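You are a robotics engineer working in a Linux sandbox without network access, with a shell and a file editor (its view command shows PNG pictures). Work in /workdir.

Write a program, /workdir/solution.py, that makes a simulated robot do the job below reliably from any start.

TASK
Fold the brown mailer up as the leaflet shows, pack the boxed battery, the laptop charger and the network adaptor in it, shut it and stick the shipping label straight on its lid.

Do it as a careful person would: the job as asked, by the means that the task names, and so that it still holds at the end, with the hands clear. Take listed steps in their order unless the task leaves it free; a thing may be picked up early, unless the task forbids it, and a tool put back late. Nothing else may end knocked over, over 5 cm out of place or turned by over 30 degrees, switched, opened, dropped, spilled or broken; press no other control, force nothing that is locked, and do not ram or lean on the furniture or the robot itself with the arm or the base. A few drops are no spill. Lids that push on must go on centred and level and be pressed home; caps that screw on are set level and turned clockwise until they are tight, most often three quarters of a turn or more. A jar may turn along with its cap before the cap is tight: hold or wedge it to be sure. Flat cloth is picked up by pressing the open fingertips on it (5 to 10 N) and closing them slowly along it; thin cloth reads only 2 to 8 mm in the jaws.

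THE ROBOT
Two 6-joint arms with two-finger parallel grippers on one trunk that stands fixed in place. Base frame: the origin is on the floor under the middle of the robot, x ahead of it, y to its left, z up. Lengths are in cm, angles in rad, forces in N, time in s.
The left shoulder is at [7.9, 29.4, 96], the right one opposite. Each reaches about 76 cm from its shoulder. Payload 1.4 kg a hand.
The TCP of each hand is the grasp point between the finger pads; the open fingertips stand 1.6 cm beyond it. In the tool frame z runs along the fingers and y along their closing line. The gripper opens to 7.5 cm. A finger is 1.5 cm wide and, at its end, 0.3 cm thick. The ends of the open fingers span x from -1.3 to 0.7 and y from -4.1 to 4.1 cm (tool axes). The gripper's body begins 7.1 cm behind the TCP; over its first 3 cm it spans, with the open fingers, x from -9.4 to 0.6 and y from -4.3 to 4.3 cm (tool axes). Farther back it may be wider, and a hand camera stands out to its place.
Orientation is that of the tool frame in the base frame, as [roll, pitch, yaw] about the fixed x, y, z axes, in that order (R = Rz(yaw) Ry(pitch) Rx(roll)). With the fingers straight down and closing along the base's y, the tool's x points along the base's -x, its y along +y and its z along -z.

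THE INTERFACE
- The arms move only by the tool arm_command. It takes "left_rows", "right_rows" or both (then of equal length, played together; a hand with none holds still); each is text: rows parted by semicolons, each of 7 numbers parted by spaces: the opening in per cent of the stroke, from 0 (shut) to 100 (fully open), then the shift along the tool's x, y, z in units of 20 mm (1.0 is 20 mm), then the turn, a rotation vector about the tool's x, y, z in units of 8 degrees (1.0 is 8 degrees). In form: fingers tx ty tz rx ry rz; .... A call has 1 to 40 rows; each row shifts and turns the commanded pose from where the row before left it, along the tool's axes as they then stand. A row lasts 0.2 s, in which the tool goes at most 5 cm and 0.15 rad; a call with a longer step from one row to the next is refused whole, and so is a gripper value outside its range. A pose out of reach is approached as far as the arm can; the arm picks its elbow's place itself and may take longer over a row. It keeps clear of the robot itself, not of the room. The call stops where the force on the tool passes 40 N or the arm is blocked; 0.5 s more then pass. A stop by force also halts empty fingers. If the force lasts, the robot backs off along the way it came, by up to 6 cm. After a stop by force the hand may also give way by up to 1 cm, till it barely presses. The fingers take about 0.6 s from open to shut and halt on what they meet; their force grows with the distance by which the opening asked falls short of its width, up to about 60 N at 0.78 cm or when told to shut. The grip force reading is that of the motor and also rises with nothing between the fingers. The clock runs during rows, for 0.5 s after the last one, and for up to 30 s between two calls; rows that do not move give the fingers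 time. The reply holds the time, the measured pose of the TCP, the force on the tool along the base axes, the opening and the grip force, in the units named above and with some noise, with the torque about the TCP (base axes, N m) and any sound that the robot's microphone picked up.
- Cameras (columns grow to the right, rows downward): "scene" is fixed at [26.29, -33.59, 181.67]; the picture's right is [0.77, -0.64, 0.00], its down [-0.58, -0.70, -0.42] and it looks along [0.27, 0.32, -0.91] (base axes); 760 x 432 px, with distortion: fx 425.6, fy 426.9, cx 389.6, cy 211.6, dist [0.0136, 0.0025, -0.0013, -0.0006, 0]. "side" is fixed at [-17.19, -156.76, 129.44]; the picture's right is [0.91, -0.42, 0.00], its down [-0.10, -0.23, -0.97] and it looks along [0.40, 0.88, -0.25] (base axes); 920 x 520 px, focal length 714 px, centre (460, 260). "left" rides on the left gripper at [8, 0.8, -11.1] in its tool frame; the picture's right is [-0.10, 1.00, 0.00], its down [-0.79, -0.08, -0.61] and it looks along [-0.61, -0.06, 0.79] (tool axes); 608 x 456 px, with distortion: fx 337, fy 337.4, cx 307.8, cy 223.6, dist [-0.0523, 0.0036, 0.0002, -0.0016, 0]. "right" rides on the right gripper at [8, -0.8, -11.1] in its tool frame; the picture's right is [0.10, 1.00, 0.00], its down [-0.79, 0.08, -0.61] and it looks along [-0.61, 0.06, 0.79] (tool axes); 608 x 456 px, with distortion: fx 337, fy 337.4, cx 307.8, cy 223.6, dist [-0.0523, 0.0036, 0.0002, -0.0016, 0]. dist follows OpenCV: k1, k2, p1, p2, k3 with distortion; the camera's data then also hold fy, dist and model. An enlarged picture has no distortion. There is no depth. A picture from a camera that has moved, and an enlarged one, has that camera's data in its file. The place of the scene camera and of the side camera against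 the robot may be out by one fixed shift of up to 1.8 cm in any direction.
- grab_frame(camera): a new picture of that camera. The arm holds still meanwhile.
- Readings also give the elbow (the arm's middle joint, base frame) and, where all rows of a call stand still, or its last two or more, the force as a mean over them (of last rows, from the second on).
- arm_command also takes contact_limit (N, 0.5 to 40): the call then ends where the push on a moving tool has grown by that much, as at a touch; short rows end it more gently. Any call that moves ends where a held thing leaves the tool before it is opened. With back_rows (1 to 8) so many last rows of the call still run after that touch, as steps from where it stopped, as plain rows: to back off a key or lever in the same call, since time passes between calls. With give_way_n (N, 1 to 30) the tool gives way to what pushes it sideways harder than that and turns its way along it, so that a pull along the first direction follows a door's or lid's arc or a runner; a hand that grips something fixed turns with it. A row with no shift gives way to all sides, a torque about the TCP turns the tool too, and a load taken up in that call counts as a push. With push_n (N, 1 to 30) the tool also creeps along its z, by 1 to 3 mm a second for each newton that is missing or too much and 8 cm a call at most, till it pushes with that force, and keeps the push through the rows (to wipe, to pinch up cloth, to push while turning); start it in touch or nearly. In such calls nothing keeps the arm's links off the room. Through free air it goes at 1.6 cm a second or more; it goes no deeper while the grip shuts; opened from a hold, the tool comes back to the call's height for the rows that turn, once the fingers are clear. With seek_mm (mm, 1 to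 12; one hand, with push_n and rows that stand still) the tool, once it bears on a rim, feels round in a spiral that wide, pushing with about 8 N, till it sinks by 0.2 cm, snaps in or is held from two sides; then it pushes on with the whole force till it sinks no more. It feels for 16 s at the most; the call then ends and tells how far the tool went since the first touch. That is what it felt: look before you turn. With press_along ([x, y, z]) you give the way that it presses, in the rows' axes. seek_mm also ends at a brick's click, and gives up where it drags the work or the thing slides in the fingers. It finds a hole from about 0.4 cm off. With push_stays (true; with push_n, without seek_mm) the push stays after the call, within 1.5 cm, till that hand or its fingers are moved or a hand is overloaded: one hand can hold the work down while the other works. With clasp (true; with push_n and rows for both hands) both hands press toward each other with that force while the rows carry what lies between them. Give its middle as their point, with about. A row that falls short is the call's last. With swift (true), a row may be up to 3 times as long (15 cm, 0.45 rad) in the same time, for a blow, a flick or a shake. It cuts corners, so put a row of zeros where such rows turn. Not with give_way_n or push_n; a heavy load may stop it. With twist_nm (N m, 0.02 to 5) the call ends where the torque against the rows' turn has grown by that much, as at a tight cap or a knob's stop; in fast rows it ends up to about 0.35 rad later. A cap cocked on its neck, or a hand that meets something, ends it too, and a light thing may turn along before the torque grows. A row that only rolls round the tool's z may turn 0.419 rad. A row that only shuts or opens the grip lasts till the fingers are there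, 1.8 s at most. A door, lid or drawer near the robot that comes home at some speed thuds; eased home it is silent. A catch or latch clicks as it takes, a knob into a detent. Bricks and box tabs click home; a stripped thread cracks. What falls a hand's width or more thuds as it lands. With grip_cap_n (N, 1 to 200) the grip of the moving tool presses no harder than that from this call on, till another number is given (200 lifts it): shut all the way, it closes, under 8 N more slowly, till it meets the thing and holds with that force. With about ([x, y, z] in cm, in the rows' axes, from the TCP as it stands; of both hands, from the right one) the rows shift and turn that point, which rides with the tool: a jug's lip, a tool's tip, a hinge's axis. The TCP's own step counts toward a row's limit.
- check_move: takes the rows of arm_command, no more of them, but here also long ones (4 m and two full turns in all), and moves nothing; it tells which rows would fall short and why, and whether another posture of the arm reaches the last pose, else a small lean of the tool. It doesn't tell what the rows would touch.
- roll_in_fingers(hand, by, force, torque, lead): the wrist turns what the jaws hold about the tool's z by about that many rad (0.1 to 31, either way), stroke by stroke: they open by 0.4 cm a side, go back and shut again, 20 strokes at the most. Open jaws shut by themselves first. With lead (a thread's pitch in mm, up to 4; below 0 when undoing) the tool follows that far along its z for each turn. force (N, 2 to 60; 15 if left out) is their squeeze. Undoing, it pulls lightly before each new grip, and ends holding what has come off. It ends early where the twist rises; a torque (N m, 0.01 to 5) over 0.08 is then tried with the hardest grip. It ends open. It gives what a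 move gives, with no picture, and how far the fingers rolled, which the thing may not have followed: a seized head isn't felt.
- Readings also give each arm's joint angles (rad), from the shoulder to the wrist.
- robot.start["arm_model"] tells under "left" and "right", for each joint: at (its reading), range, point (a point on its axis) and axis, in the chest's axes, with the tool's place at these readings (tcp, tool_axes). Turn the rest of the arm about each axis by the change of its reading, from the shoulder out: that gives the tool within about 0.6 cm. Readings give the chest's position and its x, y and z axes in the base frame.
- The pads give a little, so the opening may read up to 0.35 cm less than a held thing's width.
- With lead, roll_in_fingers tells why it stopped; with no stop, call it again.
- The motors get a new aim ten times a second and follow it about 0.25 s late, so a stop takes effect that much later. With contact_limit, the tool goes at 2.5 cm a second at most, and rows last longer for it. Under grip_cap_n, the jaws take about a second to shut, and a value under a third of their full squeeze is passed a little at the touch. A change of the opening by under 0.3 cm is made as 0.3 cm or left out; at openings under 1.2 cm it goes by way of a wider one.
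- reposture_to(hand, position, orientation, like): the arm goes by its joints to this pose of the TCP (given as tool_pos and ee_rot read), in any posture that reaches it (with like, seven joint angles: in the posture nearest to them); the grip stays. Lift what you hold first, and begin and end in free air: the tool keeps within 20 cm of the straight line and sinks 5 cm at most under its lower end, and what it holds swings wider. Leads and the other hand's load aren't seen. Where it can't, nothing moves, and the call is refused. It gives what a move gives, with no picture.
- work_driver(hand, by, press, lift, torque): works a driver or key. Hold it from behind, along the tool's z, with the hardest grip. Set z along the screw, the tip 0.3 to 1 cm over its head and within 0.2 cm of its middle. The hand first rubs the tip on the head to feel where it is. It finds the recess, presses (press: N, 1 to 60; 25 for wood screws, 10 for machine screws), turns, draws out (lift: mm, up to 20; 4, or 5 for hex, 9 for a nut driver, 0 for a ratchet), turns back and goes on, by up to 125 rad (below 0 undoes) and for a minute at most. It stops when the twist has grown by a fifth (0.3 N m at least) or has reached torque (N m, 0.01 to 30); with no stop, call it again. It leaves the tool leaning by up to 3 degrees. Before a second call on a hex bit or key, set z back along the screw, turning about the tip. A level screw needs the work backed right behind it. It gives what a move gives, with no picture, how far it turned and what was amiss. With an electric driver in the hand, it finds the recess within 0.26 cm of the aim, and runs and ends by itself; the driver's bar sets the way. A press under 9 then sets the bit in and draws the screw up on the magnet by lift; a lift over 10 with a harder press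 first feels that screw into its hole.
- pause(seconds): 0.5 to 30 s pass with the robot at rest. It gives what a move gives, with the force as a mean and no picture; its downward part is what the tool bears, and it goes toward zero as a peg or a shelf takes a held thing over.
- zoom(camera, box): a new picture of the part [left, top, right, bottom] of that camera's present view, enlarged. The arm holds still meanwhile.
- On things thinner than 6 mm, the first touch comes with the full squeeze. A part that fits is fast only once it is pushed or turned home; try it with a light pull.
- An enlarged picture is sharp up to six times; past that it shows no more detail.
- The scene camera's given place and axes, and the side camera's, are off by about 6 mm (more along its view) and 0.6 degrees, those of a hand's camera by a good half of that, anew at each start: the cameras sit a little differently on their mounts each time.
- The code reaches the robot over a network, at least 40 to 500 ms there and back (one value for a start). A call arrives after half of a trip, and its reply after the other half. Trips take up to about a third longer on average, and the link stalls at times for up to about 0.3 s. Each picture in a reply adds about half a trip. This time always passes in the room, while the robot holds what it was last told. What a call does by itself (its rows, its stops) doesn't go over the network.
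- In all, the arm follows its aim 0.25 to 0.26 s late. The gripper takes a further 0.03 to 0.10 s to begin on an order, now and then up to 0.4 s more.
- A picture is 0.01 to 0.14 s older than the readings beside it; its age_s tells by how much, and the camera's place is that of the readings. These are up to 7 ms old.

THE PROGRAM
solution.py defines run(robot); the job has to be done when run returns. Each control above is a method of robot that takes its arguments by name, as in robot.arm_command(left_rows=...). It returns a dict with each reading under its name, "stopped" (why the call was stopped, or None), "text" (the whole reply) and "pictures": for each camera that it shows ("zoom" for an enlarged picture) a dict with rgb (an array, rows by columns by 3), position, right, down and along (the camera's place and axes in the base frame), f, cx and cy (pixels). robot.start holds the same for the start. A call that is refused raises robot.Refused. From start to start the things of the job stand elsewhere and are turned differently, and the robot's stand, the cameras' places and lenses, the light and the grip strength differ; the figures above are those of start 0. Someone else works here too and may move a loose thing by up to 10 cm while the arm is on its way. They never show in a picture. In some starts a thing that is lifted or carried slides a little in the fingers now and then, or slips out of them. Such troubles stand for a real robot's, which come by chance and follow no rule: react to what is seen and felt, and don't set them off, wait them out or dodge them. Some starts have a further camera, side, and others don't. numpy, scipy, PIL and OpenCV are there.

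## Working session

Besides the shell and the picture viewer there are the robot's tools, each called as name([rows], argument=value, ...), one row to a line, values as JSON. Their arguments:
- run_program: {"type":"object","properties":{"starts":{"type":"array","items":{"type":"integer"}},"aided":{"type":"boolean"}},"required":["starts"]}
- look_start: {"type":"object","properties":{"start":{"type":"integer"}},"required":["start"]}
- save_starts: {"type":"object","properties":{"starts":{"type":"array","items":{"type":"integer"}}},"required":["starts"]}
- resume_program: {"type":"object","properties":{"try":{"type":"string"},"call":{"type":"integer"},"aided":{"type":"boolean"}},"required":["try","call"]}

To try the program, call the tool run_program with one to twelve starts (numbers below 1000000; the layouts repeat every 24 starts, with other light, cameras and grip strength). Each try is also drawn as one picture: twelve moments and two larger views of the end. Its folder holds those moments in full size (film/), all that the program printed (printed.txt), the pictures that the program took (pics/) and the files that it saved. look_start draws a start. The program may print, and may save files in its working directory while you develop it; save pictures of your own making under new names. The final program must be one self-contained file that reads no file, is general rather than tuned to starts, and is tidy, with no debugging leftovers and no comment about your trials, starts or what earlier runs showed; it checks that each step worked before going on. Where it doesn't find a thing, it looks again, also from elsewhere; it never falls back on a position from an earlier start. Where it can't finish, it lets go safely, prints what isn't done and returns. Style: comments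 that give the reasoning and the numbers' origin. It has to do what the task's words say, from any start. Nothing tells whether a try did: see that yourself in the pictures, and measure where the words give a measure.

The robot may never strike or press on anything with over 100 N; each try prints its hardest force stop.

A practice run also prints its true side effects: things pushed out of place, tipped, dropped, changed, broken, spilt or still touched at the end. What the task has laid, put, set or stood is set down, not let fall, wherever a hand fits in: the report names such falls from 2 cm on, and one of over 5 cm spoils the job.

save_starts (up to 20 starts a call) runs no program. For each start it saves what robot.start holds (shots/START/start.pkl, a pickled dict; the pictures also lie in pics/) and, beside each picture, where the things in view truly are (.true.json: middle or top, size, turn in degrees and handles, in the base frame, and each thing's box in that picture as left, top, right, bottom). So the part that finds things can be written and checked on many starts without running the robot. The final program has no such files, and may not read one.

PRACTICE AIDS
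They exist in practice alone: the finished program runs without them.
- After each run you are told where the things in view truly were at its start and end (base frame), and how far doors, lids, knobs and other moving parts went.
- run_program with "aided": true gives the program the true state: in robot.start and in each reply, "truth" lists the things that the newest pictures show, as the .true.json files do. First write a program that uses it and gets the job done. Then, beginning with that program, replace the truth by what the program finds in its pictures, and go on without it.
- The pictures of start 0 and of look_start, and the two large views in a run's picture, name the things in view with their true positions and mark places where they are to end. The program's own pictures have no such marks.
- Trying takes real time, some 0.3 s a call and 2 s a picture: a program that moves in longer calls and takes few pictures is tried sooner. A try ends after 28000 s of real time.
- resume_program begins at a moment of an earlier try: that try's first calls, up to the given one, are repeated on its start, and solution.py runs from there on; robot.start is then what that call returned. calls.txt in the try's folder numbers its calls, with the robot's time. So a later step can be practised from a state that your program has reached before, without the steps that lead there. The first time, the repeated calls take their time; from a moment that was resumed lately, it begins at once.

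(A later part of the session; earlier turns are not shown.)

run_program(starts=[59,56,67,70,63,24,25,27,28,29,30,40], aided=true)

```text
start 59: the program ran to its end; ended at 1601 s after 713 calls; force stops 1, the hardest at 40 N; side effects: none; picture: runs/154_start59/film.png
truly, at the start (base frame, cm): brown mailer middle [40.3, -12.5, 74.1], turned 32.0 degrees; boxed battery middle [54.7, 27.2, 74.8], turned 155.0 degrees; brown mailer inside top [40.1, -12.2, 74.3], turned 32.0 degrees; laptop charger middle [30.5, 31.7, 75.1], turned -147.0 degrees; network adaptor middle [26.5, -31.5, 74.8], turned 41.0 degrees; shipping label middle [43.4, -39.2, 81.5], turned -81.0 degrees; brown mailer left front ear middle [34.4, -26.0, 74.1], turned to -0.0 degrees (shut 90.0, open 0.0); brown mailer tuck flap middle [27.1, 8.7, 74.1], turned to -0.0 degrees (shut 90.0, open 0.0); brown mailer left outer wall middle [28.4, -19.9, 74.1], turned to -0.0 degrees (shut 90.0, open 0.0); brown mailer left wall top middle [25.0, -22.0, 74.1], turned to -0.0 degrees (shut 90.0, open 0.0); brown mailer lid middle [31.4, 1.9, 74.1], turned to -0.0 degrees (shut 90.0, open 0.0); brown mailer right lid wing middle [41.5, 8.0, 74.1], turned to 0.0 degrees (shut 90.0, open 0.0); brown mailer left inner wall middle [21.7, -24.0, 74.1], turned to -0.0 degrees (shut 90.0, open 0.0); brown mailer left back ear middle [25.6, -11.8, 74.1], turned to 0.0 degrees (shut 90.0, open 0.0); brown mailer front wall middle [44.8, -19.7, 74.1], turned to -0.0 degrees (shut 90.0, open 0.0); brown mailer back wall middle [35.8, -5.2, 74.1], turned to -0.0 degrees (shut 90.0, open 0.0)
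truly, at the end (base frame, cm): brown mailer middle [43.7, 9.1, 74.1], turned -104.0 degrees; boxed battery middle [48.5, 44.1, 74.8], turned 180.0 degrees; brown mailer inside top [44.1, 9.0, 74.3], turned -104.0 degrees; laptop charger middle [28.3, 40.0, 75.1], turned -135.0 degrees; network adaptor middle [26.5, -31.5, 74.8], turned 41.0 degrees; shipping label middle [43.4, -39.2, 81.5], turned -81.0 degrees; label feeder middle [47.8, -38.4, 77.7], turned -81.0 degrees; brown mailer left wall top middle [46.1, 18.9, 81.4], turned to 91.0 degrees (shut 90.0, open 0.0); brown mailer left front ear middle [43.4, 19.5, 77.7], turned to 89.4 degrees (shut 90.0, open 0.0); brown mailer left outer wall middle [46.2, 19.2, 77.8], turned to 89.6 degrees (shut 90.0, open 0.0); brown mailer left inner wall middle [46.0, 18.5, 77.9], turned to 88.5 degrees (shut 90.0, open 0.0); brown mailer left lid wing middle [52.9, 19.1, 85.8], turned to 0.7 degrees (shut 90.0, open 0.0); brown mailer left back ear middle [48.8, 18.2, 77.7], turned to 89.4 degrees (shut 90.0, open 0.0); brown mailer front wall middle [38.9, 10.3, 77.8], turned to 89.1 degrees (shut 90.0, open 0.0); brown mailer lid middle [50.1, 7.6, 85.9], turned to -18.9 degrees (shut 90.0, open 0.0); brown mailer right lid wing middle [47.2, -3.9, 85.8], turned to 0.2 degrees (shut 90.0, open 0.0)
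truly, parts that move: brown mailer left front ear turns from 90 (shut) to 0 (open) degrees: -0 at the start, -6.7 to 148.3 on the way, 89.4 at the end; brown mailer tuck flap turns from 90 (shut) to 0 (open) degrees: -0 at the start, -2.3 to 0.1 on the way, -1.1 at the end; brown mailer left outer wall turns from 90 (shut) to 0 (open) degrees: -0 at the start, -0.1 to 90.3 on the way, 89.6 at the end; brown mailer left wall top turns from 90 (shut) to 0 (open) degrees: -0 at the start, -0.5 to 91.1 on the way, 91 at the end; brown mailer lid turns from 90 (shut) to 0 (open) degrees: -0 at the start, -37.3 to 12.3 on the way, -18.9 at the end; brown mailer right lid wing turns from 90 (shut) to 0 (open) degrees: 0 at the start, 0 to 1.3 on the way, 0.2 at the end; brown mailer left inner wall turns from 90 (shut) to 0 (open) degrees: -0 at the start, -0 to 110.5 on the way, 88.5 at the end; brown mailer left back ear turns from 90 (shut) to 0 (open) degrees: 0 at the start, -29.3 to 142.4 on the way, 89.4 at the end

start 56: the program ran to its end; ended at 2255 s after 972 calls; force stops 0; side effects: none; picture: runs/154_start56/film.png
truly, at the start (base frame, cm): brown mailer middle [31.4, 4.0, 74.1], turned -106.0 degrees; boxed battery middle [50.7, 36.2, 74.8], turned 78.0 degrees; brown mailer inside top [31.8, 3.9, 74.3], turned -106.0 degrees; laptop charger middle [37.3, 41.3, 75.1], turned -82.0 degrees; network adaptor middle [28.9, -42.4, 74.8], turned -94.0 degrees; shipping label middle [52.6, -27.8, 81.5], turned -69.0 degrees; brown mailer left front ear middle [26.6, 18.0, 74.1], turned to -0.0 degrees (shut 90.0, open 0.0); brown mailer left outer wall middle [35.2, 17.5, 74.1], turned to -0.0 degrees (shut 90.0, open 0.0);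 brown mailer left wall top middle [36.3, 21.3, 74.1], turned to 0.0 degrees (shut 90.0, open 0.0); brown mailer front wall middle [23.2, 6.3, 74.1], turned to -0.0 degrees (shut 90.0, open 0.0); brown mailer left back ear middle [42.8, 13.4, 74.1], turned to 0.0 degrees (shut 90.0, open 0.0); brown mailer left inner wall middle [37.3, 25.0, 74.1], turned to 0.0 degrees (shut 90.0, open 0.0); brown mailer back wall middle [39.6, 1.7, 74.1], turned to -0.0 degrees (shut 90.0, open 0.0); brown mailer left lid wing middle [50.8, 10.8, 74.1], turned to 0.0 degrees (shut 90.0, open 0.0); brown mailer right front ear middle [20.0, -5.4, 74.1], turned to -0.0 degrees (shut 90.0, open 0.0); brown mailer lid middle [47.7, -0.6, 74.1], turned to -0.0 degrees (shut 90.0, open 0.0)
truly, at the end (base frame, cm): brown mailer middle [36.9, 0.7, 74.1], turned -89.0 degrees; boxed battery middle [37.3, 0.5, 75.1], turned 90.0 degrees; brown mailer inside top [37.3, 0.7, 74.3], turned -89.0 degrees; laptop charger middle [37.1, 4.0, 77.1], turned -91.0 degrees; network adaptor middle [37.5, -4.5, 76.8], turned 2.0 degrees; shipping label middle [36.5, -0.9, 81.4], turned -88.0 degrees; brown mailer left wall top middle [36.7, 10.7, 81.5], turned to 84.6 degrees (shut 90.0, open 0.0); brown mailer right wall top middle [37.1, -9.3, 81.5], turned to 81.6 degrees (shut 90.0, open 0.0); brown mailer left front ear middle [34.0, 10.6, 77.7], turned to 89.4 degrees (shut 90.0, open 0.0); brown mailer left outer wall middle [36.7, 11.0, 77.8], turned to 89.6 degrees (shut 90.0, open 0.0); brown mailer right front ear middle [34.3, -9.4, 77.7], turned to 89.4 degrees (shut 90.0, open 0.0); brown mailer right outer wall middle [37.1, -9.7, 77.8], turned to 89.7 degrees (shut 90.0, open 0.0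); brown mailer left inner wall middle [36.7, 10.3, 78.0], turned to 94.8 degrees (shut 90.0, open 0.0); brown mailer left lid wing middle [37.0, 9.9, 78.6], turned to 89.2 degrees (shut 90.0, open 0.0); brown mailer right inner wall middle [37.1, -9.0, 78.0], turned to 97.7 degrees (shut 90.0, open 0.0); brown mailer right lid wing middle [37.3, -8.6, 78.6], turned to 89.2 degrees (shut 90.0, open 0.0)
truly, parts that move: brown mailer left front ear turns from 90 (shut) to 0 (open) degrees: -0 at the start, -4.9 to 148.3 on the way, 89.4 at the end; brown mailer left outer wall turns from 90 (shut) to 0 (open) degrees: -0 at the start, -0.1 to 90.3 on the way, 89.6 at the end; brown mailer left wall top turns from 90 (shut) to 0 (open) degrees: 0 at the start, -0.4 to 84.9 on the way, 84.6 at the end; brown mailer front wall turns from 90 (shut) to 0 (open) degrees: -0 at the start, -0 to 138.3 on the way, 89.3 at the end; brown mailer left back ear turns from 90 (shut) to 0 (open) degrees: 0 at the start, -28.2 to 126.9 on the way, 89.4 at the end; brown mailer left inner wall turns from 90 (shut) to 0 (open) degrees: 0 at the start, 0 to 113.5 on the way, 94.8 at the end; brown mailer back wall turns from 90 (shut) to 0 (open) degrees: -0 at the start, -0 to 148.6 on the way, 91 at the end; brown mailer left lid wing turns from 90 (shut) to 0 (open) degrees: 0 at the start, -1.1 to 117 on the way, 89.2 at the end

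start 67: the program ran to its end; ended at 1834 s after 799 calls; force stops 0; side effects: none; picture: runs/154_start67/film.png
truly, at the start (base frame, cm): brown mailer middle [49.2, 0.8, 74.1], turned 122.0 degrees; boxed battery middle [58.3, 30.8, 74.8], turned -99.0 degrees; brown mailer inside top [48.9, 0.6, 74.3], turned 122.0 degrees; laptop charger middle [48.2, 28.4, 75.1], turned 51.0 degrees; network adaptor middle [44.7, -29.5, 74.8], turned 129.0 degrees; shipping label middle [59.6, -40.6, 81.5], turned -73.0 degrees; brown mailer right inner wall middle [37.5, 19.3, 74.1], turned to 0.0 degrees (shut 90.0, open 0.0); brown mailer right wall top middle [39.6, 16.0, 74.1], turned to 0.0 degrees (shut 90.0, open 0.0); brown mailer left lid wing middle [41.3, -18.2, 74.1], turned to 0.0 degrees (shut 90.0, open 0.0); brown mailer tuck flap middle [28.1, -12.5, 74.1], turned to -0.0 degrees (shut 90.0, open 0.0); brown mailer right outer wall middle [41.7, 12.7, 74.1], turned to -0.0 degrees (shut 90.0, open 0.0)
truly, at the end (base frame, cm): brown mailer middle [36.7, 2.2, 74.1], turned -93.0 degrees; boxed battery middle [36.7, 2.1, 75.1], turned 88.0 degrees; brown mailer inside top [37.1, 2.2, 74.3], turned -93.0 degrees; laptop charger middle [36.7, 4.8, 77.1], turned -93.0 degrees; network adaptor middle [36.4, -3.3, 76.8], turned 178.0 degrees; shipping label middle [36.6, 0.3, 81.4], turned -92.0 degrees; brown mailer left wall top middle [37.1, 12.2, 81.4], turned to 90.5 degrees (shut 90.0, open 0.0); brown mailer left front ear middle [34.4, 12.3, 77.7], turned to 89.4 degrees (shut 90.0, open 0.0); brown mailer left outer wall middle [37.1, 12.5, 77.8], turned to 89.6 degrees (shut 90.0, open 0.0); brown mailer left lid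 wing middle [37.4, 11.4, 78.6], turned to 89.2 degrees (shut 90.0, open 0.0); brown mailer left inner wall middle [37.1, 11.8, 77.9], turned to 88.9 degrees (shut 90.0, open 0.0); brown mailer left back ear middle [39.8, 12.1, 77.6], turned to 89.4 degrees (shut 90.0, open 0.0); brown mailer right wall top middle [36.2, -7.8, 81.5], turned to 89.6 degrees (shut 90.0, open 0.0); brown mailer right front ear middle [33.5, -7.7, 77.7], turned to 89.4 degrees (shut 90.0, open 0.0); brown mailer right outer wall middle [36.2, -8.1, 77.8], turned to 89.6 degrees (shut 90.0, open 0.0); brown mailer right inner wall middle [36.3, -7.4, 77.9], turned to 89.8 degrees (shut 90.0, open 0.0)
truly, parts that move: brown mailer right inner wall turns from 90 (shut) to 0 (open) degrees: 0 at the start, 0 to 111.7 on the way, 89.8 at the end; brown mailer right wall top turns from 90 (shut) to 0 (open) degrees: 0 at the start, 0 to 93.3 on the way, 89.6 at the end; brown mailer left lid wing turns from 90 (shut) to 0 (open) degrees: 0 at the start, -1.4 to 129.6 on the way, 89.2 at the end; brown mailer tuck flap turns from 90 (shut) to 0 (open) degrees: -0 at the start, -0 to 139.6 on the way, 88.2 at the end; brown mailer right outer wall turns from 90 (shut) to 0 (open) degrees: -0 at the start, -0 to 90 on the way, 89.6 at the end; brown mailer lid turns from 90 (shut) to 0 (open) degrees: -0 at the start, -37.4 to 91.5 on the way, 91.5 at the end; brown mailer left back ear turns from 90 (shut) to 0 (open) degrees: 0 at the start, -28.6 to 142.1 on the way, 89.4 at the end; brown mailer back wall turns from 90 (shut) to 0 (open) degrees: -0 at the start, -0.1 to 148.8 on the way, 91 at the end

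start 70: the program ran to its end; ended at 2261 s after 869 calls; force stops 0; side effects: none; picture: runs/154_start70/film.png
truly, at the start (base frame, cm): brown mailer middle [36.0, -4.2, 74.1], turned -111.0 degrees; boxed battery middle [33.9, 33.5, 74.8], turned -35.0 degrees; brown mailer inside top [36.4, -4.4, 74.3], turned -111.0 degrees; laptop charger middle [27.2, 18.0, 75.1], turned -158.0 degrees; network adaptor middle [30.6, -44.8, 74.8], turned -108.0 degrees; shipping label middle [47.5, -42.2, 81.5], turned -56.0 degrees; brown mailer right wall top middle [29.6, -21.0, 74.1], turned to 0.0 degrees (shut 90.0, open 0.0); brown mailer right outer wall middle [31.0, -17.3, 74.1], turned to -0.0 degrees (shut 90.0, open 0.0); brown mailer right inner wall middle [28.2, -24.6, 74.1], turned to 0.0 degrees (shut 90.0, open 0.0); brown mailer right back ear middle [39.5, -18.6, 74.1], turned to 0.0 degrees (shut 90.0, open 0.0); brown mailer front wall middle [28.1, -1.2, 74.1], turned to -0.0 degrees (shut 90.0, open 0.0); brown mailer right front ear middle [23.8, -12.6, 74.1], turned to -0.0 degrees (shut 90.0, open 0.0); brown mailer left front ear middle [32.6, 10.1, 74.1], turned to -0.0 degrees (shut 90.0, open 0.0); brown mailer right lid wing middle [47.5, -21.3, 74.1], turned to 0.0 degrees (shut 90.0, open 0.0); brown mailer left outer wall middle [41.1, 8.9, 74.1], turned to -0.0 degrees (shut 90.0, open 0.0); brown mailer back wall middle [44.0, -7.3, 74.1], turned to -0.0 degrees (shut 90.0, open 0.0)
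truly, at the end (base frame, cm): brown mailer middle [45.9, -3.3, 74.1], turned -77.0 degrees; boxed battery middle [46.2, -3.1, 75.1], turned 103.0 degrees; brown mailer inside top [46.3, -3.2, 74.3], turned -77.0 degrees; network adaptor middle [47.7, -8.1, 76.8], turned 14.0 degrees; shipping label middle [45.8, -4.5, 81.4], turned -77.0 degrees; label feeder middle [51.2, -39.7, 77.7], turned -56.0 degrees; brown mailer right front ear middle [45.5, -13.7, 77.7], turned to 89.4 degrees (shut 90.0, open 0.0); brown mailer right wall top middle [48.2, -13.0, 81.5], turned to 90.2 degrees (shut 90.0, open 0.0); brown mailer left wall top middle [43.6, 6.5, 81.4], turned to 90.8 degrees (shut 90.0, open 0.0); brown mailer right outer wall middle [48.3, -13.3, 77.8], turned to 89.6 degrees (shut 90.0, open 0.0); brown mailer right inner wall middle [48.1, -12.7, 77.9], turned to 89.3 degrees (shut 90.0, open 0.0); brown mailer right lid wing middle [48.3, -12.2, 78.6], turned to 89.2 degrees (shut 90.0, open 0.0); brown mailer left front ear middle [40.9, 5.8, 77.7], turned to 89.4 degrees (shut 90.0, open 0.0); brown mailer left outer wall middle [43.5, 6.8, 77.8], turned to 89.6 degrees (shut 90.0, open 0.0); brown mailer left inner wall middle [43.7, 6.1, 77.9], turned to 88.6 degrees (shut 90.0, open 0.0); brown mailer left lid wing middle [44.0, 5.8, 78.6], turned to 89.2 degrees (shut 90.0, open 0.0)
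truly, parts that move: brown mailer right wall top turns from 90 (shut) to 0 (open) degrees: 0 at the start, -0.2 to 91 on the way, 90.2 at the end; brown mailer right outer wall turns from 90 (shut) to 0 (open) degrees: -0 at the start, -0 to 90.3 on the way, 89.6 at the end; brown mailer right inner wall turns from 90 (shut) to 0 (open) degrees: 0 at the start, -0.1 to 111 on the way, 89.3 at the end; brown mailer right back ear turns from 90 (shut) to 0 (open) degrees: 0 at the start, -28.3 to 151.8 on the way, 89.4 at the end; brown mailer front wall turns from 90 (shut) to 0 (open) degrees: -0 at the start, -0 to 141.1 on the way, 89.3 at the end; brown mailer right front ear turns from 90 (shut) to 0 (open) degrees: -0 at the start, -9.4 to 146.5 on the way, 89.4 at the end; brown mailer left front ear turns from 90 (shut) to 0 (open) degrees: -0 at the start, -9.4 to 145.7 on the way, 89.4 at the end; brown mailer right lid wing turns from 90 (shut) to 0 (open) degrees: 0 at the start, -0.7 to 124.1 on the way, 89.2 at the end

start 63: the program ran to its end; ended at 1763 s after 734 calls; force stops 0; side effects: none; picture: runs/154_start63/film.png
truly, at the start (base frame, cm): brown mailer middle [50.8, 15.6, 74.1], turned 54.0 degrees; boxed battery middle [54.6, 46.0, 74.8], turned 23.0 degrees; brown mailer inside top [50.4, 15.9, 74.3], turned 54.0 degrees; laptop charger middle [36.5, 45.6, 75.1], turned -72.0 degrees; network adaptor middle [31.9, -27.8, 74.8], turned 62.0 degrees; shipping label middle [45.5, -30.5, 81.5], turned -97.0 degrees; brown mailer tuck flap middle [30.4, 30.1, 74.1], turned to -0.0 degrees (shut 90.0, open 0.0); brown mailer lid middle [37.0, 25.5, 74.1], turned to -0.0 degrees (shut 90.0, open 0.0); brown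 mailer left lid wing middle [30.2, 15.7, 74.1], turned to 0.0 degrees (shut 90.0, open 0.0); brown mailer left inner wall middle [38.0, -2.2, 74.1], turned to 0.0 degrees (shut 90.0, open 0.0); brown mailer back wall middle [43.8, 20.6, 74.1], turned to -0.0 degrees (shut 90.0, open 0.0); brown mailer left wall top middle [40.3, 1.0, 74.1], turned to 0.0 degrees (shut 90.0, open 0.0); brown mailer left back ear middle [36.9, 10.6, 74.1], turned to 0.0 degrees (shut 90.0, open 0.0); brown mailer right lid wing middle [44.0, 35.1, 74.1], turned to 0.0 degrees (shut 90.0, open 0.0); brown mailer left outer wall middle [42.6, 4.2, 74.1], turned to -0.0 degrees (shut 90.0, open 0.0); brown mailer right back ear middle [51.0, 30.4, 74.1], turned to 0.0 degrees (shut 90.0, open 0.0)
truly, at the end (base frame, cm): brown mailer middle [37.1, -4.3, 74.1], turned -96.0 degrees; boxed battery middle [37.2, -4.3, 75.1], turned 84.0 degrees; brown mailer inside top [37.5, -4.3, 74.3], turned -96.0 degrees; laptop charger middle [31.9, 57.7, 75.1], turned 45.0 degrees; network adaptor middle [46.5, -43.9, 74.8], turned 0.0 degrees; shipping label middle [45.5, -30.5, 81.6], turned -97.0 degrees; brown mailer right lid wing middle [42.4, -16.8, 85.8], turned to -1.1 degrees (shut 90.0, open 0.0); brown mailer right wall top middle [36.0, -14.2, 81.4], turned to 92.5 degrees (shut 90.0, open 0.0); brown mailer right front ear middle [33.2, -13.9, 77.7], turned to 89.4 degrees (shut 90.0, open 0.0); brown mailer right outer wall middle [35.9, -14.6, 77.8], turned to 89.6 degrees (shut 90.0, open 0.0); brown mailer right inner wall middle [36.0, -13.8, 77.9], turned to 86.9 degrees (shut 90.0, open 0.0); brown mailer right back ear middle [38.8, -14.5, 77.7], turned to 89.4 degrees (shut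 90.0, open 0.0); label feeder middle [50.0, -31.0, 77.7], turned -97.0 degrees; brown mailer left wall top middle [38.2, 5.7, 81.4], turned to 91.3 degrees (shut 90.0, open 0.0); brown mailer left lid wing middle [45.0, 6.8, 85.8], turned to -0.0 degrees (shut 90.0, open 0.0); brown mailer tuck flap middle [46.5, -5.3, 93.4], turned to 0.0 degrees (shut 90.0, open 0.0)
truly, parts that move: brown mailer tuck flap turns from 90 (shut) to 0 (open) degrees: -0 at the start, -0 to -0 on the way, 0 at the end; brown mailer lid turns from 90 (shut) to 0 (open) degrees: -0 at the start, -38.7 to 11.4 on the way, -19.4 at the end; brown mailer left lid wing turns from 90 (shut) to 0 (open) degrees: 0 at the start, 0 to 1.5 on the way, -0 at the end; brown mailer left inner wall turns from 90 (shut) to 0 (open) degrees: 0 at the start, 0 to 110.5 on the way, 88.2 at the end; brown mailer back wall turns from 90 (shut) to 0 (open) degrees: -0 at the start, -0 to 149.7 on the way, 88.9 at the end; brown mailer left wall top turns from 90 (shut) to 0 (open) degrees: 0 at the start, -0.4 to 92.4 on the way, 91.3 at the end; brown mailer left back ear turns from 90 (shut) to 0 (open) degrees: 0 at the start, -31.7 to 145.6 on the way, 89.4 at the end; brown mailer right lid wing turns from 90 (shut) to 0 (open) degrees: 0 at the start, -1.1 to 1.7 on the way, -1.1 at the end

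start 24: the program ran to its end; ended at 1839 s after 807 calls; force stops 1, the hardest at 40 N; side effects: none; picture: runs/154_start24/film.png
truly, at the start (base frame, cm): brown mailer middle [46.5, -0.6, 74.1], turned -62.0 degrees; boxed battery middle [56.9, 28.3, 74.8], turned 120.0 degrees; brown mailer inside top [46.9, -0.4, 74.3], turned -62.0 degrees; laptop charger middle [38.5, 41.2, 75.1], turned -105.0 degrees; network adaptor middle [36.2, -32.9, 74.8], turned 10.0 degrees; shipping label middle [69.7, -26.9, 81.5], turned -128.0 degrees; brown mailer left inner wall middle [36.3, 18.7, 74.1], turned to 0.0 degrees (shut 90.0, open 0.0); brown mailer left wall top middle [38.1, 15.3, 74.1], turned to 0.0 degrees (shut 90.0, open 0.0); brown mailer left outer wall middle [40.0, 11.7, 74.1], turned to -0.0 degrees (shut 90.0, open 0.0); brown mailer left front ear middle [33.4, 6.2, 74.1], turned to -0.0 degrees (shut 90.0, open 0.0); brown mailer left back ear middle [48.2, 14.0, 74.1], turned to 0.0 degrees (shut 90.0, open 0.0); brown mailer left lid wing middle [55.8, 17.7, 74.1], turned to 0.0 degrees (shut 90.0, open 0.0); brown mailer front wall middle [39.0, -4.6, 74.1], turned to -0.0 degrees (shut 90.0, open 0.0); brown mailer back wall middle [54.1, 3.4, 74.1], turned to -0.0 degrees (shut 90.0, open 0.0); brown mailer right front ear middle [44.8, -15.3, 74.1], turned to -0.0 degrees (shut 90.0, open 0.0); brown mailer lid middle [61.5, 7.3, 74.1], turned to -0.0 degrees (shut 90.0, open 0.0)
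truly, at the end (base frame, cm): brown mailer middle [37.4, -0.3, 74.1], turned -89.0 degrees; boxed battery middle [37.5, -0.2, 75.1], turned 90.0 degrees; brown mailer inside top [37.8, -0.3, 74.3], turned -89.0 degrees; laptop charger middle [37.4, 2.4, 77.1], turned 91.0 degrees; network adaptor middle [38.5, -5.3, 76.8], turned 1.0 degrees; shipping label middle [37.0, -1.6, 81.4], turned -88.0 degrees; brown mailer right wall top middle [37.6, -10.3, 81.5], turned to 89.3 degrees (shut 90.0, open 0.0); brown mailer left wall top middle [37.3, 9.7, 81.5], turned to 85.2 degrees (shut 90.0, open 0.0); brown mailer right front ear middle [34.8, -10.3, 77.7], turned to 89.4 degrees (shut 90.0, open 0.0); brown mailer left front ear middle [34.5, 9.7, 77.7], turned to 89.4 degrees (shut 90.0, open 0.0); brown mailer right outer wall middle [37.6, -10.6, 77.8], turned to 89.6 degrees (shut 90.0, open 0.0); brown mailer left outer wall middle [37.3, 10.1, 77.8], turned to 89.6 degrees (shut 90.0, open 0.0); brown mailer right inner wall middle [37.5, -9.9, 77.9], turned to 90.1 degrees (shut 90.0, open 0.0); brown mailer right lid wing middle [37.8, -9.5, 78.6], turned to 89.2 degrees (shut 90.0, open 0.0); brown mailer left inner wall middle [37.3, 9.4, 77.9], turned to 94.2 degrees (shut 90.0, open 0.0); brown mailer left lid wing middle [37.5, 9.0, 78.6], turned to 89.2 degrees (shut 90.0, open 0.0)
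truly, parts that move: brown mailer left inner wall turns from 90 (shut) to 0 (open) degrees: 0 at the start, 0 to 109.4 on the way, 94.2 at the end; brown mailer left wall top turns from 90 (shut) to 0 (open) degrees: 0 at the start, 0 to 86.2 on the way, 85.2 at the end; brown mailer left outer wall turns from 90 (shut) to 0 (open) degrees: -0 at the start, -0 to 90.3 on the way, 89.6 at the end; brown mailer left front ear turns from 90 (shut) to 0 (open) degrees: -0 at the start, -7.2 to 154.3 on the way, 89.4 at the end; brown mailer left back ear turns from 90 (shut) to 0 (open) degrees: 0 at the start, -30.8 to 131.1 on the way, 89.4 at the end; brown mailer left lid wing turns from 90 (shut) to 0 (open) degrees: 0 at the start, -0.6 to 121.2 on the way, 89.2 at the end; brown mailer front wall turns from 90 (shut) to 0 (open) degrees: -0 at the start, -0 to 140 on the way, 89.3 at the end; brown mailer back wall turns from 90 (shut) to 0 (open) degrees: -0 at the start, -0 to 149.4 on the way, 91 at the end

start 25: the program ran to its end; ended at 2016 s after 807 calls; force stops 0; side effects: none; picture: runs/154_start25/film.png
truly, at the start (base frame, cm): brown mailer middle [47.5, -4.1, 74.1], turned -110.0 degrees; boxed battery middle [57.1, 28.3, 74.8], turned 23.0 degrees; brown mailer inside top [47.9, -4.2, 74.3], turned -110.0 degrees; laptop charger middle [47.8, 43.0, 75.1], turned 1.0 degrees; network adaptor middle [30.8, -29.4, 74.8], turned 145.0 degrees; shipping label middle [55.2, -39.0, 81.5], turned -70.0 degrees; brown mailer right front ear middle [35.4, -12.6, 74.1], turned to -0.0 degrees (shut 90.0, open 0.0); brown mailer left front ear middle [43.8, 10.2, 74.1], turned to -0.0 degrees (shut 90.0, open 0.0);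 brown mailer right outer wall middle [42.7, -17.2, 74.1], turned to -0.0 degrees (shut 90.0, open 0.0); brown mailer front wall middle [39.5, -1.2, 74.1], turned to -0.0 degrees (shut 90.0, open 0.0); brown mailer right wall top middle [41.3, -21.0, 74.1], turned to 0.0 degrees (shut 90.0, open 0.0); brown mailer right inner wall middle [39.9, -24.6, 74.1], turned to 0.0 degrees (shut 90.0, open 0.0); brown mailer left outer wall middle [52.3, 9.0, 74.1], turned to -0.0 degrees (shut 90.0, open 0.0); brown mailer right back ear middle [51.2, -18.4, 74.1], turned to 0.0 degrees (shut 90.0, open 0.0); brown mailer left wall top middle [53.7, 12.8, 74.1], turned to 0.0 degrees (shut 90.0, open 0.0); brown mailer left inner wall middle [55.1, 16.4, 74.1], turned to 0.0 degrees (shut 90.0, open 0.0)
truly, at the end (base frame, cm): brown mailer middle [36.0, 0.6, 74.1], turned -90.0 degrees; boxed battery middle [36.1, 1.2, 75.1], turned -90.0 degrees; brown mailer inside top [36.4, 0.6, 74.3], turned -90.0 degrees; laptop charger middle [36.0, 3.4, 77.1], turned -90.0 degrees; network adaptor middle [36.6, -5.0, 76.8], turned -179.0 degrees; shipping label middle [35.8, -0.9, 81.4], turned -90.0 degrees; brown mailer left wall top middle [36.0, 10.6, 81.5], turned to 89.8 degrees (shut 90.0, open 0.0); brown mailer right wall top middle [36.1, -9.4, 81.5], turned to 89.3 degrees (shut 90.0, open 0.0); brown mailer left front ear middle [33.3, 10.6, 77.7], turned to 89.4 degrees (shut 90.0, open 0.0); brown mailer left outer wall middle [36.0, 10.9, 77.8], turned to 89.6 degrees (shut 90.0, open 0.0); brown mailer left inner wall middle [36.0, 10.2, 77.9], turned to 89.7 degrees (shut 90.0, open 0.0); brown mailer left lid wing middle [36.3, 9.8, 78.6], turned to 89.2 degrees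 (shut 90.0, open 0.0); brown mailer right front ear middle [33.3, -9.4, 77.7], turned to 89.4 degrees (shut 90.0, open 0.0); brown mailer right outer wall middle [36.1, -9.8, 77.8], turned to 89.6 degrees (shut 90.0, open 0.0); brown mailer left back ear middle [38.7, 10.6, 77.6], turned to 89.4 degrees (shut 90.0, open 0.0); brown mailer right inner wall middle [36.1, -9.1, 77.9], turned to 90.1 degrees (shut 90.0, open 0.0)
truly, parts that move: brown mailer right front ear turns from 90 (shut) to 0 (open) degrees: -0 at the start, -8.6 to 153.5 on the way, 89.4 at the end; brown mailer left front ear turns from 90 (shut) to 0 (open) degrees: -0 at the start, -8.6 to 146.6 on the way, 89.4 at the end; brown mailer right outer wall turns from 90 (shut) to 0 (open) degrees: -0 at the start, -0 to 90.3 on the way, 89.6 at the end; brown mailer front wall turns from 90 (shut) to 0 (open) degrees: -0 at the start, -0 to 140.7 on the way, 89.3 at the end; brown mailer right wall top turns from 90 (shut) to 0 (open) degrees: 0 at the start, 0 to 89.6 on the way, 89.3 at the end; brown mailer right inner wall turns from 90 (shut) to 0 (open) degrees: 0 at the start, 0 to 111.1 on the way, 90.1 at the end; brown mailer left outer wall turns from 90 (shut) to 0 (open) degrees: -0 at the start, -0 to 90.3 on the way, 89.6 at the end; brown mailer right back ear turns from 90 (shut) to 0 (open) degrees: 0 at the start, -29 to 144 on the way, 89.4 at the end

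start 27: the program ran to its end; ended at 1981 s after 807 calls; force stops 0; side effects: none; picture: runs/154_start27/film.png
truly, at the start (base frame, cm): brown mailer middle [42.4, 2.2, 74.1], turned -100.0 degrees; boxed battery middle [56.8, 42.6, 74.8], turned 141.0 degrees; brown mailer inside top [42.8, 2.2, 74.3], turned -100.0 degrees; laptop charger middle [62.3, 25.3, 75.1], turned -168.0 degrees; network adaptor middle [37.4, -32.0, 74.8], turned 8.0 degrees; shipping label middle [46.8, -37.3, 81.5], turned -77.0 degrees; brown mailer right wall top middle [39.4, -15.5, 74.1], turned to 0.0 degrees (shut 90.0, open 0.0); brown mailer right inner wall middle [38.8, -19.3, 74.1], turned to 0.0 degrees (shut 90.0, open 0.0); brown mailer right outer wall middle [40.1, -11.6, 74.1], turned to -0.0 degrees (shut 90.0, open 0.0); brown mailer right front ear middle [32.1, -8.4, 74.1], turned to -0.0 degrees (shut 90.0, open 0.0); brown mailer right back ear middle [48.7, -11.2, 74.1], turned to 0.0 degrees (shut 90.0, open 0.0); brown mailer front wall middle [34.0, 3.6, 74.1], turned to -0.0 degrees (shut 90.0, open 0.0); brown mailer right lid wing middle [57.0, -12.3, 74.1], turned to 0.0 degrees (shut 90.0, open 0.0); brown mailer back wall middle [50.9, 0.8, 74.1], turned to -0.0 degrees (shut 90.0, open 0.0); label feeder middle [51.2, -36.2, 77.7], turned -77.0 degrees; brown mailer lid middle [59.1, -0.6, 74.1], turned to -0.0 degrees (shut 90.0, open 0.0)
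truly, at the end (base frame, cm): brown mailer middle [36.2, 1.3, 74.1], turned -93.0 degrees; boxed battery middle [36.3, 1.7, 75.1], turned 87.0 degrees; brown mailer inside top [36.6, 1.3, 74.3], turned -93.0 degrees; laptop charger middle [36.6, 3.8, 77.1], turned 87.0 degrees; network adaptor middle [36.9, -3.7, 76.8], turned 178.0 degrees; shipping label middle [35.8, 0.3, 81.4], turned -92.0 degrees; brown mailer left wall top middle [36.7, 11.3, 81.5], turned to 87.7 degrees (shut 90.0, open 0.0); label feeder middle [51.2, -36.2, 77.7], turned -77.0 degrees; brown mailer left front ear middle [33.9, 11.5, 77.7], turned to 89.4 degrees (shut 90.0, open 0.0); brown mailer left outer wall middle [36.7, 11.7, 77.8], turned to 89.6 degrees (shut 90.0, open 0.0); brown mailer right wall top middle [35.7, -8.7, 81.5], turned to 88.9 degrees (shut 90.0, open 0.0); brown mailer left inner wall middle [36.7, 10.9, 77.9], turned to 91.7 degrees (shut 90.0, open 0.0); brown mailer left lid wing middle [37.0, 10.5, 78.6], turned to 89.2 degrees (shut 90.0, open 0.0); brown mailer left back ear middle [39.4, 11.2, 77.6], turned to 89.4 degrees (shut 90.0, open 0.0); brown mailer right front ear middle [33.0, -8.5, 77.7], turned to 89.4 degrees (shut 90.0, open 0.0); brown mailer right outer wall middle [35.7, -9.0, 77.8], turned to 89.6 degrees (shut 90.0, open 0.0)
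truly, parts that move: brown mailer right wall top turns from 90 (shut) to 0 (open) degrees: 0 at the start, 0 to 92.8 on the way, 88.9 at the end; brown mailer right inner wall turns from 90 (shut) to 0 (open) degrees: 0 at the start, 0 to 111.1 on the way, 90.5 at the end; brown mailer right outer wall turns from 90 (shut) to 0 (open) degrees: -0 at the start, -0 to 90.3 on the way, 89.6 at the end; brown mailer right front ear turns from 90 (shut) to 0 (open) degrees: -0 at the start, -6.8 to 151.5 on the way, 89.4 at the end; brown mailer right back ear turns from 90 (shut) to 0 (open) degrees: 0 at the start, -27.8 to 156.6 on the way, 89.4 at the end; brown mailer front wall turns from 90 (shut) to 0 (open) degrees: -0 at the start, -0.1 to 139.8 on the way, 89.3 at the end; brown mailer right lid wing turns from 90 (shut) to 0 (open) degrees: 0 at the start, -1.5 to 132.8 on the way, 89.2 at the end; brown mailer back wall turns from 90 (shut) to 0 (open) degrees: -0 at the start, -0 to 148.2 on the way, 91 at the end

start 28: the program ran to its end; ended at 1637 s after 728 calls; force stops 0; side effects: none; picture: runs/154_start28/film.png
truly, at the start (base frame, cm): brown mailer middle [45.3, 2.2, 74.1], turned -81.0 degrees; boxed battery middle [56.8, 41.1, 74.8], turned -91.0 degrees; brown mailer inside top [45.7, 2.2, 74.3], turned -81.0 degrees; laptop charger middle [33.1, 35.3, 75.1], turned 85.0 degrees; network adaptor middle [58.2, -16.3, 74.8], turned 33.0 degrees; shipping label middle [58.4, -30.0, 81.5], turned -102.0 degrees; brown mailer left front ear middle [35.1, 12.9, 74.1], turned to -0.0 degrees (shut 90.0, open 0.0); brown mailer left wall top middle [42.6, 19.9, 74.1], turned to 0.0 degrees (shut 90.0, open 0.0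); brown mailer left inner wall middle [42.0, 23.8, 74.1], turned to 0.0 degrees (shut 90.0, open 0.0); brown mailer left outer wall middle [43.2, 16.0, 74.1], turned to -0.0 degrees (shut 90.0, open 0.0); brown mailer left back ear middle [51.7, 15.4, 74.1], turned to 0.0 degrees (shut 90.0, open 0.0); brown mailer front wall middle [36.8, 0.9, 74.1], turned to -0.0 degrees (shut 90.0, open 0.0); brown mailer back wall middle [53.7, 3.4, 74.1], turned to -0.0 degrees (shut 90.0, open 0.0); brown mailer left lid wing middle [60.1, 16.4, 74.1], turned to 0.0 degrees (shut 90.0, open 0.0); brown mailer right front ear middle [38.8, -11.1, 74.1], turned to -0.0 degrees (shut 90.0, open 0.0); brown mailer lid middle [62.0, 4.7, 74.1], turned to -0.0 degrees (shut 90.0, open 0.0)
truly, at the end (base frame, cm): brown mailer middle [37.5, 0.0, 74.1], turned -89.0 degrees; boxed battery middle [37.3, 0.2, 75.1], turned 90.0 degrees; brown mailer inside top [37.9, 0.1, 74.3], turned -89.0 degrees; laptop charger middle [37.3, 2.4, 77.1], turned -90.0 degrees; network adaptor middle [37.9, -4.7, 76.8], turned 1.0 degrees; shipping label middle [37.7, -1.4, 81.4], turned -89.0 degrees; brown mailer right wall top middle [37.6, -10.0, 81.5], turned to 90.1 degrees (shut 90.0, open 0.0); brown mailer left wall top middle [37.3, 10.1, 81.5], turned to 90.3 degrees (shut 90.0, open 0.0); brown mailer right front ear middle [34.8, -10.0, 77.7], turned to 89.5 degrees (shut 90.0, open 0.0); brown mailer left front ear middle [34.6, 10.0, 77.7], turned to 89.4 degrees (shut 90.0, open 0.0); brown mailer right outer wall middle [37.6, -10.3, 77.8], turned to 89.6 degrees (shut 90.0, open 0.0); brown mailer left outer wall middle [37.3, 10.4, 77.8], turned to 89.6 degrees (shut 90.0, open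 0.0); brown mailer right inner wall middle [37.6, -9.6, 77.9], turned to 89.3 degrees (shut 90.0, open 0.0); brown mailer right lid wing middle [37.8, -9.2, 78.6], turned to 89.2 degrees (shut 90.0, open 0.0); brown mailer left inner wall middle [37.3, 9.7, 77.9], turned to 89.2 degrees (shut 90.0, open 0.0); brown mailer left lid wing middle [37.6, 9.3, 78.6], turned to 89.2 degrees (shut 90.0, open 0.0)
truly, parts that move: brown mailer left front ear turns from 90 (shut) to 0 (open) degrees: -0 at the start, -7.6 to 153.4 on the way, 89.4 at the end; brown mailer left wall top turns from 90 (shut) to 0 (open) degrees: 0 at the start, 0 to 90.7 on the way, 90.3 at the end; brown mailer left inner wall turns from 90 (shut) to 0 (open) degrees: 0 at the start, 0 to 110 on the way, 89.2 at the end; brown mailer left outer wall turns from 90 (shut) to 0 (open) degrees: -0 at the start, -0 to 90.3 on the way, 89.6 at the end; brown mailer left back ear turns from 90 (shut) to 0 (open) degrees: 0 at the start, -31.8 to 138 on the way, 89.4 at the end; brown mailer front wall turns from 90 (shut) to 0 (open) degrees: -0 at the start, -0.1 to 140.2 on the way, 89.3 at the end; brown mailer back wall turns from 90 (shut) to 0 (open) degrees: -0 at the start, -0 to 149.7 on the way, 91 at the end; brown mailer left lid wing turns from 90 (shut) to 0 (open) degrees: 0 at the start, -1.3 to 119.5 on the way, 89.2 at the end

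start 29: the program ran to its end; ended at 1671 s after 761 calls; force stops 0; side effects: none; picture: runs/154_start29/film.png
truly, at the start (base frame, cm): brown mailer middle [43.8, 1.0, 74.1], turned -82.0 degrees; boxed battery middle [65.4, 29.9, 74.8], turned 63.0 degrees; brown mailer inside top [44.2, 1.0, 74.3], turned -82.0 degrees; laptop charger middle [49.8, 38.4, 75.1], turned 159.0 degrees; network adaptor middle [44.2, -38.0, 74.8], turned 30.0 degrees; shipping label middle [54.9, -39.8, 81.5], turned -96.0 degrees; brown mailer left front ear middle [33.8, 11.8, 74.1], turned to -0.0 degrees (shut 90.0, open 0.0); brown mailer right front ear middle [37.2, -12.2, 74.1], turned to -0.0 degrees (shut 90.0, open 0.0); brown mailer left wall top middle [41.3, 18.8, 74.1], turned to 0.0 degrees (shut 90.0, open 0.0); brown mailer left outer wall middle [41.8, 14.8, 74.1], turned to -0.0 degrees (shut 90.0, open 0.0); brown mailer left inner wall middle [40.7, 22.6, 74.1], turned to 0.0 degrees (shut 90.0, open 0.0); brown mailer right outer wall middle [45.8, -12.9, 74.1], turned to -0.0 degrees (shut 90.0, open 0.0); brown mailer front wall middle [35.4, -0.2, 74.1], turned to -0.0 degrees (shut 90.0, open 0.0); brown mailer right wall top middle [46.3, -16.8, 74.1], turned to 0.0 degrees (shut 90.0, open 0.0); brown mailer right inner wall middle [46.9, -20.7, 74.1], turned to 0.0 degrees (shut 90.0, open 0.0); brown mailer left back ear middle [50.4, 14.2, 74.1], turned to 0.0 degrees (shut 90.0, open 0.0)
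truly, at the end (base frame, cm): brown mailer middle [37.8, 0.2, 74.1], turned -88.0 degrees; boxed battery middle [37.7, 0.6, 75.1], turned -87.0 degrees; brown mailer inside top [38.2, 0.3, 74.3], turned -88.0 degrees; laptop charger middle [37.7, 2.9, 77.1], turned 92.0 degrees; network adaptor middle [38.6, -5.0, 76.8], turned 2.0 degrees; shipping label middle [37.8, -0.9, 81.4], turned -86.0 degrees; brown mailer left wall top middle [37.4, 10.3, 81.5], turned to 85.5 degrees (shut 90.0, open 0.0); brown mailer right wall top middle [38.2, -9.8, 81.5], turned to 88.4 degrees (shut 90.0, open 0.0); brown mailer left front ear middle [34.6, 10.1, 77.7], turned to 89.4 degrees (shut 90.0, open 0.0); brown mailer right front ear middle [35.4, -9.9, 77.7], turned to 89.4 degrees (shut 90.0, open 0.0); brown mailer left outer wall middle [37.4, 10.6, 77.8], turned to 89.6 degrees (shut 90.0, open 0.0); brown mailer right outer wall middle [38.2, -10.1, 77.8], turned to 89.6 degrees (shut 90.0, open 0.0); brown mailer left inner wall middle [37.4, 9.9, 77.9], turned to 93.9 degrees (shut 90.0, open 0.0); brown mailer left lid wing middle [37.7, 9.5, 78.6], turned to 89.2 degrees (shut 90.0, open 0.0); brown mailer right inner wall middle [38.2, -9.4, 77.9], turned to 91.1 degrees (shut 90.0, open 0.0); brown mailer right lid wing middle [38.4, -9.0, 78.6], turned to 89.2 degrees (shut 90.0, open 0.0)
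truly, parts that move: brown mailer left front ear turns from 90 (shut) to 0 (open) degrees: -0 at the start, -6.4 to 150.5 on the way, 89.4 at the end; brown mailer right front ear turns from 90 (shut) to 0 (open) degrees: -0 at the start, -6.4 to 163.7 on the way, 89.4 at the end; brown mailer left wall top turns from 90 (shut) to 0 (open) degrees: 0 at the start, -0.4 to 85.9 on the way, 85.5 at the end; brown mailer left outer wall turns from 90 (shut) to 0 (open) degrees: -0 at the start, -0.1 to 90.3 on the way, 89.6 at the end; brown mailer left inner wall turns from 90 (shut) to 0 (open) degrees: 0 at the start, 0 to 111 on the way, 93.9 at the end; brown mailer right outer wall turns from 90 (shut) to 0 (open) degrees: -0 at the start, -0 to 90.3 on the way, 89.6 at the end; brown mailer front wall turns from 90 (shut) to 0 (open) degrees: -0 at the start, -0 to 139.3 on the way, 89.3 at the end; brown mailer right wall top turns from 90 (shut) to 0 (open) degrees: 0 at the start, 0 to 89.8 on the way, 88.4 at the end

start 30: the program ran to its end; ended at 2144 s after 818 calls; force stops 0; side effects: none; picture: runs/154_start30/film.png
truly, at the start (base frame, cm): brown mailer middle [43.8, 8.6, 74.1], turned -87.0 degrees; boxed battery middle [59.6, 38.1, 74.8], turned -166.0 degrees; brown mailer inside top [44.2, 8.6, 74.3], turned -87.0 degrees; laptop charger middle [43.3, 39.9, 75.1], turned 39.0 degrees; network adaptor middle [48.9, -24.1, 74.8], turned 16.0 degrees; shipping label middle [63.5, -37.6, 81.5], turned -79.0 degrees; brown mailer right front ear middle [35.9, -3.9, 74.1], turned to -0.0 degrees (shut 90.0, open 0.0); brown mailer left front ear middle [34.9, 20.4, 74.1], turned to -0.0 degrees (shut 90.0, open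 0.0); brown mailer front wall middle [35.3, 8.2, 74.1], turned to -0.0 degrees (shut 90.0, open 0.0); brown mailer left outer wall middle [43.2, 22.6, 74.1], turned to -0.0 degrees (shut 90.0, open 0.0); brown mailer left wall top middle [43.0, 26.6, 74.1], turned to 0.0 degrees (shut 90.0, open 0.0); brown mailer right outer wall middle [44.4, -5.4, 74.1], turned to -0.0 degrees (shut 90.0, open 0.0); brown mailer left inner wall middle [42.8, 30.5, 74.1], turned to 0.0 degrees (shut 90.0, open 0.0); brown mailer right wall top middle [44.6, -9.4, 74.1], turned to 0.0 degrees (shut 90.0, open 0.0); brown mailer right inner wall middle [44.8, -13.2, 74.1], turned to 0.0 degrees (shut 90.0, open 0.0); brown mailer left back ear middle [51.6, 21.1, 74.1], turned to 0.0 degrees (shut 90.0, open 0.0)
truly, at the end (base frame, cm): brown mailer middle [42.0, 0.1, 74.1], turned -87.0 degrees; boxed battery middle [41.9, 0.3, 75.1], turned 94.0 degrees; brown mailer inside top [42.4, 0.1, 74.3], turned -87.0 degrees; laptop charger middle [41.8, 2.8, 77.1], turned -87.0 degrees; network adaptor middle [42.3, -5.0, 76.8], turned 4.0 degrees; shipping label middle [41.3, -1.1, 81.4], turned -86.0 degrees; brown mailer left wall top middle [41.4, 10.1, 81.4], turned to 91.7 degrees (shut 90.0, open 0.0); brown mailer right wall top middle [42.5, -9.9, 81.5], turned to 89.4 degrees (shut 90.0, open 0.0); brown mailer left front ear middle [38.6, 9.9, 77.7], turned to 89.5 degrees (shut 90.0, open 0.0); brown mailer right front ear middle [39.7, -10.1, 77.7], turned to 89.5 degrees (shut 90.0, open 0.0); brown mailer left outer wall middle [41.4, 10.4, 77.8], turned to 89.6 degrees (shut 90.0, open 0.0); brown mailer right outer wall middle [42.5, -10.3, 77.8], turned to 89.6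 degrees (shut 90.0, open 0.0); brown mailer left inner wall middle [41.4, 9.7, 77.9], turned to 87.7 degrees (shut 90.0, open 0.0); brown mailer left lid wing middle [41.7, 9.3, 78.6], turned to 89.2 degrees (shut 90.0, open 0.0); brown mailer right inner wall middle [42.5, -9.6, 77.9], turned to 90.0 degrees (shut 90.0, open 0.0); brown mailer right lid wing middle [42.7, -9.1, 78.6], turned to 89.2 degrees (shut 90.0, open 0.0)
truly, parts that move: brown mailer right front ear turns from 90 (shut) to 0 (open) degrees: -0 at the start, -6 to 159.1 on the way, 89.5 at the end; brown mailer left front ear turns from 90 (shut) to 0 (open) degrees: -0 at the start, -6 to 156.8 on the way, 89.5 at the end; brown mailer front wall turns from 90 (shut) to 0 (open) degrees: -0 at the start, -0 to 139 on the way, 89.3 at the end; brown mailer left outer wall turns from 90 (shut) to 0 (open) degrees: -0 at the start, -0.1 to 90.4 on the way, 89.6 at the end; brown mailer left wall top turns from 90 (shut) to 0 (open) degrees: 0 at the start, -0.4 to 97.6 on the way, 91.7 at the end; brown mailer right outer wall turns from 90 (shut) to 0 (open) degrees: -0 at the start, -0 to 90.3 on the way, 89.6 at the end; brown mailer left inner wall turns from 90 (shut) to 0 (open) degrees: 0 at the start, 0 to 110.7 on the way, 87.7 at the end; brown mailer right wall top turns from 90 (shut) to 0 (open) degrees: 0 at the start, 0 to 90.6 on the way, 89.4 at the end

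start 40: the program ran to its end; ended at 1988 s after 786 calls; force stops 0; side effects: none; picture: runs/154_start40/film.png
truly, at the start (base frame, cm): brown mailer middle [39.0, -3.7, 74.1], turned -78.0 degrees; boxed battery middle [58.6, 26.3, 74.8], turned 80.0 degrees; brown mailer inside top [39.4, -3.6, 74.3], turned -78.0 degrees; laptop charger middle [44.9, 33.5, 75.1], turned 120.0 degrees; network adaptor middle [53.8, -23.3, 74.8], turned -92.0 degrees; shipping label middle [43.2, -46.2, 81.5], turned -65.0 degrees; brown mailer right front ear middle [33.3, -17.3, 74.1], turned to -0.0 degrees (shut 90.0, open 0.0); brown mailer left wall top middle [35.3, 13.9, 74.1], turned to 0.0 degrees (shut 90.0, open 0.0); brown mailer left front ear middle [28.3, 6.5, 74.1], turned to -0.0 degrees (shut 90.0, open 0.0); brown mailer left outer wall middle [36.2, 10.0, 74.1], turned to -0.0 degrees (shut 90.0, open 0.0); brown mailer left inner wall middle [34.6, 17.7, 74.1], turned to 0.0 degrees (shut 90.0, open 0.0); brown mailer right outer wall middle [41.9, -17.4, 74.1], turned to -0.0 degrees (shut 90.0, open 0.0); brown mailer right wall top middle [42.7, -21.3, 74.1], turned to 0.0 degrees (shut 90.0, open 0.0); brown mailer right inner wall middle [43.5, -25.1, 74.1], turned to 0.0 degrees (shut 90.0, open 0.0); brown mailer front wall middle [30.7, -5.5, 74.1], turned to -0.0 degrees (shut 90.0, open 0.0); brown mailer left back ear middle [44.8, 9.9, 74.1], turned to 0.0 degrees (shut 90.0, open 0.0)
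truly, at the end (base frame, cm): brown mailer middle [43.0, -5.3, 74.1], turned -72.0 degrees; boxed battery middle [43.0, -5.3, 75.1], turned -73.0 degrees; laptop charger middle [42.2, -3.0, 77.1], turned 108.0 degrees; network adaptor middle [45.1, -9.9, 76.8], turned -161.0 degrees; shipping label middle [42.8, -6.6, 81.4], turned -71.0 degrees; label feeder middle [47.3, -44.4, 77.7], turned -65.0 degrees; brown mailer right wall top middle [46.1, -14.8, 81.4], turned to 92.3 degrees (shut 90.0, open 0.0); brown mailer right front ear middle [43.5, -15.6, 77.7], turned to 89.4 degrees (shut 90.0, open 0.0); brown mailer right outer wall middle [46.2, -15.1, 77.8], turned to 89.6 degrees (shut 90.0, open 0.0); brown mailer right lid wing middle [46.1, -14.0, 78.6], turned to 89.2 degrees (shut 90.0, open 0.0); brown mailer right inner wall middle [46.0, -14.4, 77.9], turned to 87.2 degrees (shut 90.0, open 0.0); brown mailer front wall middle [38.3, -6.8, 77.8], turned to 89.3 degrees (shut 90.0, open 0.0); brown mailer tuck flap middle [38.6, -6.7, 77.7], turned to 88.2 degrees (shut 90.0, open 0.0); brown mailer left wall top middle [39.9, 4.3, 81.5], turned to 90.4 degrees (shut 90.0, open 0.0); brown mailer lid middle [43.0, -5.3, 81.2], turned to 91.5 degrees (shut 90.0, open 0.0); brown mailer left outer wall middle [39.8, 4.6, 77.8], turned to 89.6 degrees (shut 90.0, open 0.0)
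truly, parts that move: brown mailer right front ear turns from 90 (shut) to 0 (open) degrees: -0 at the start, -8.4 to 148.7 on the way, 89.4 at the end; brown mailer left wall top turns from 90 (shut) to 0 (open) degrees: 0 at the start, -0.4 to 90.9 on the way, 90.4 at the end; brown mailer left front ear turns from 90 (shut) to 0 (open) degrees: -0 at the start, -8.4 to 154 on the way, 89.4 at the end; brown mailer left outer wall turns from 90 (shut) to 0 (open) degrees: -0 at the start, -0 to 90.4 on the way, 89.6 at the end; brown mailer left inner wall turns from 90 (shut) to 0 (open) degrees: 0 at the start, 0 to 110.8 on the way, 89.1 at the end; brown mailer right outer wall turns from 90 (shut) to 0 (open) degrees: -0 at the start, -0 to 90.3 on the way, 89.6 at the end; brown mailer right wall top turns from 90 (shut) to 0 (open) degrees: 0 at the start, 0 to 93.4 on the way, 92.3 at the end; brown mailer right inner wall turns from 90 (shut) to 0 (open) degrees: 0 at the start, -0.1 to 109.9 on the way, 87.2 at the end
```

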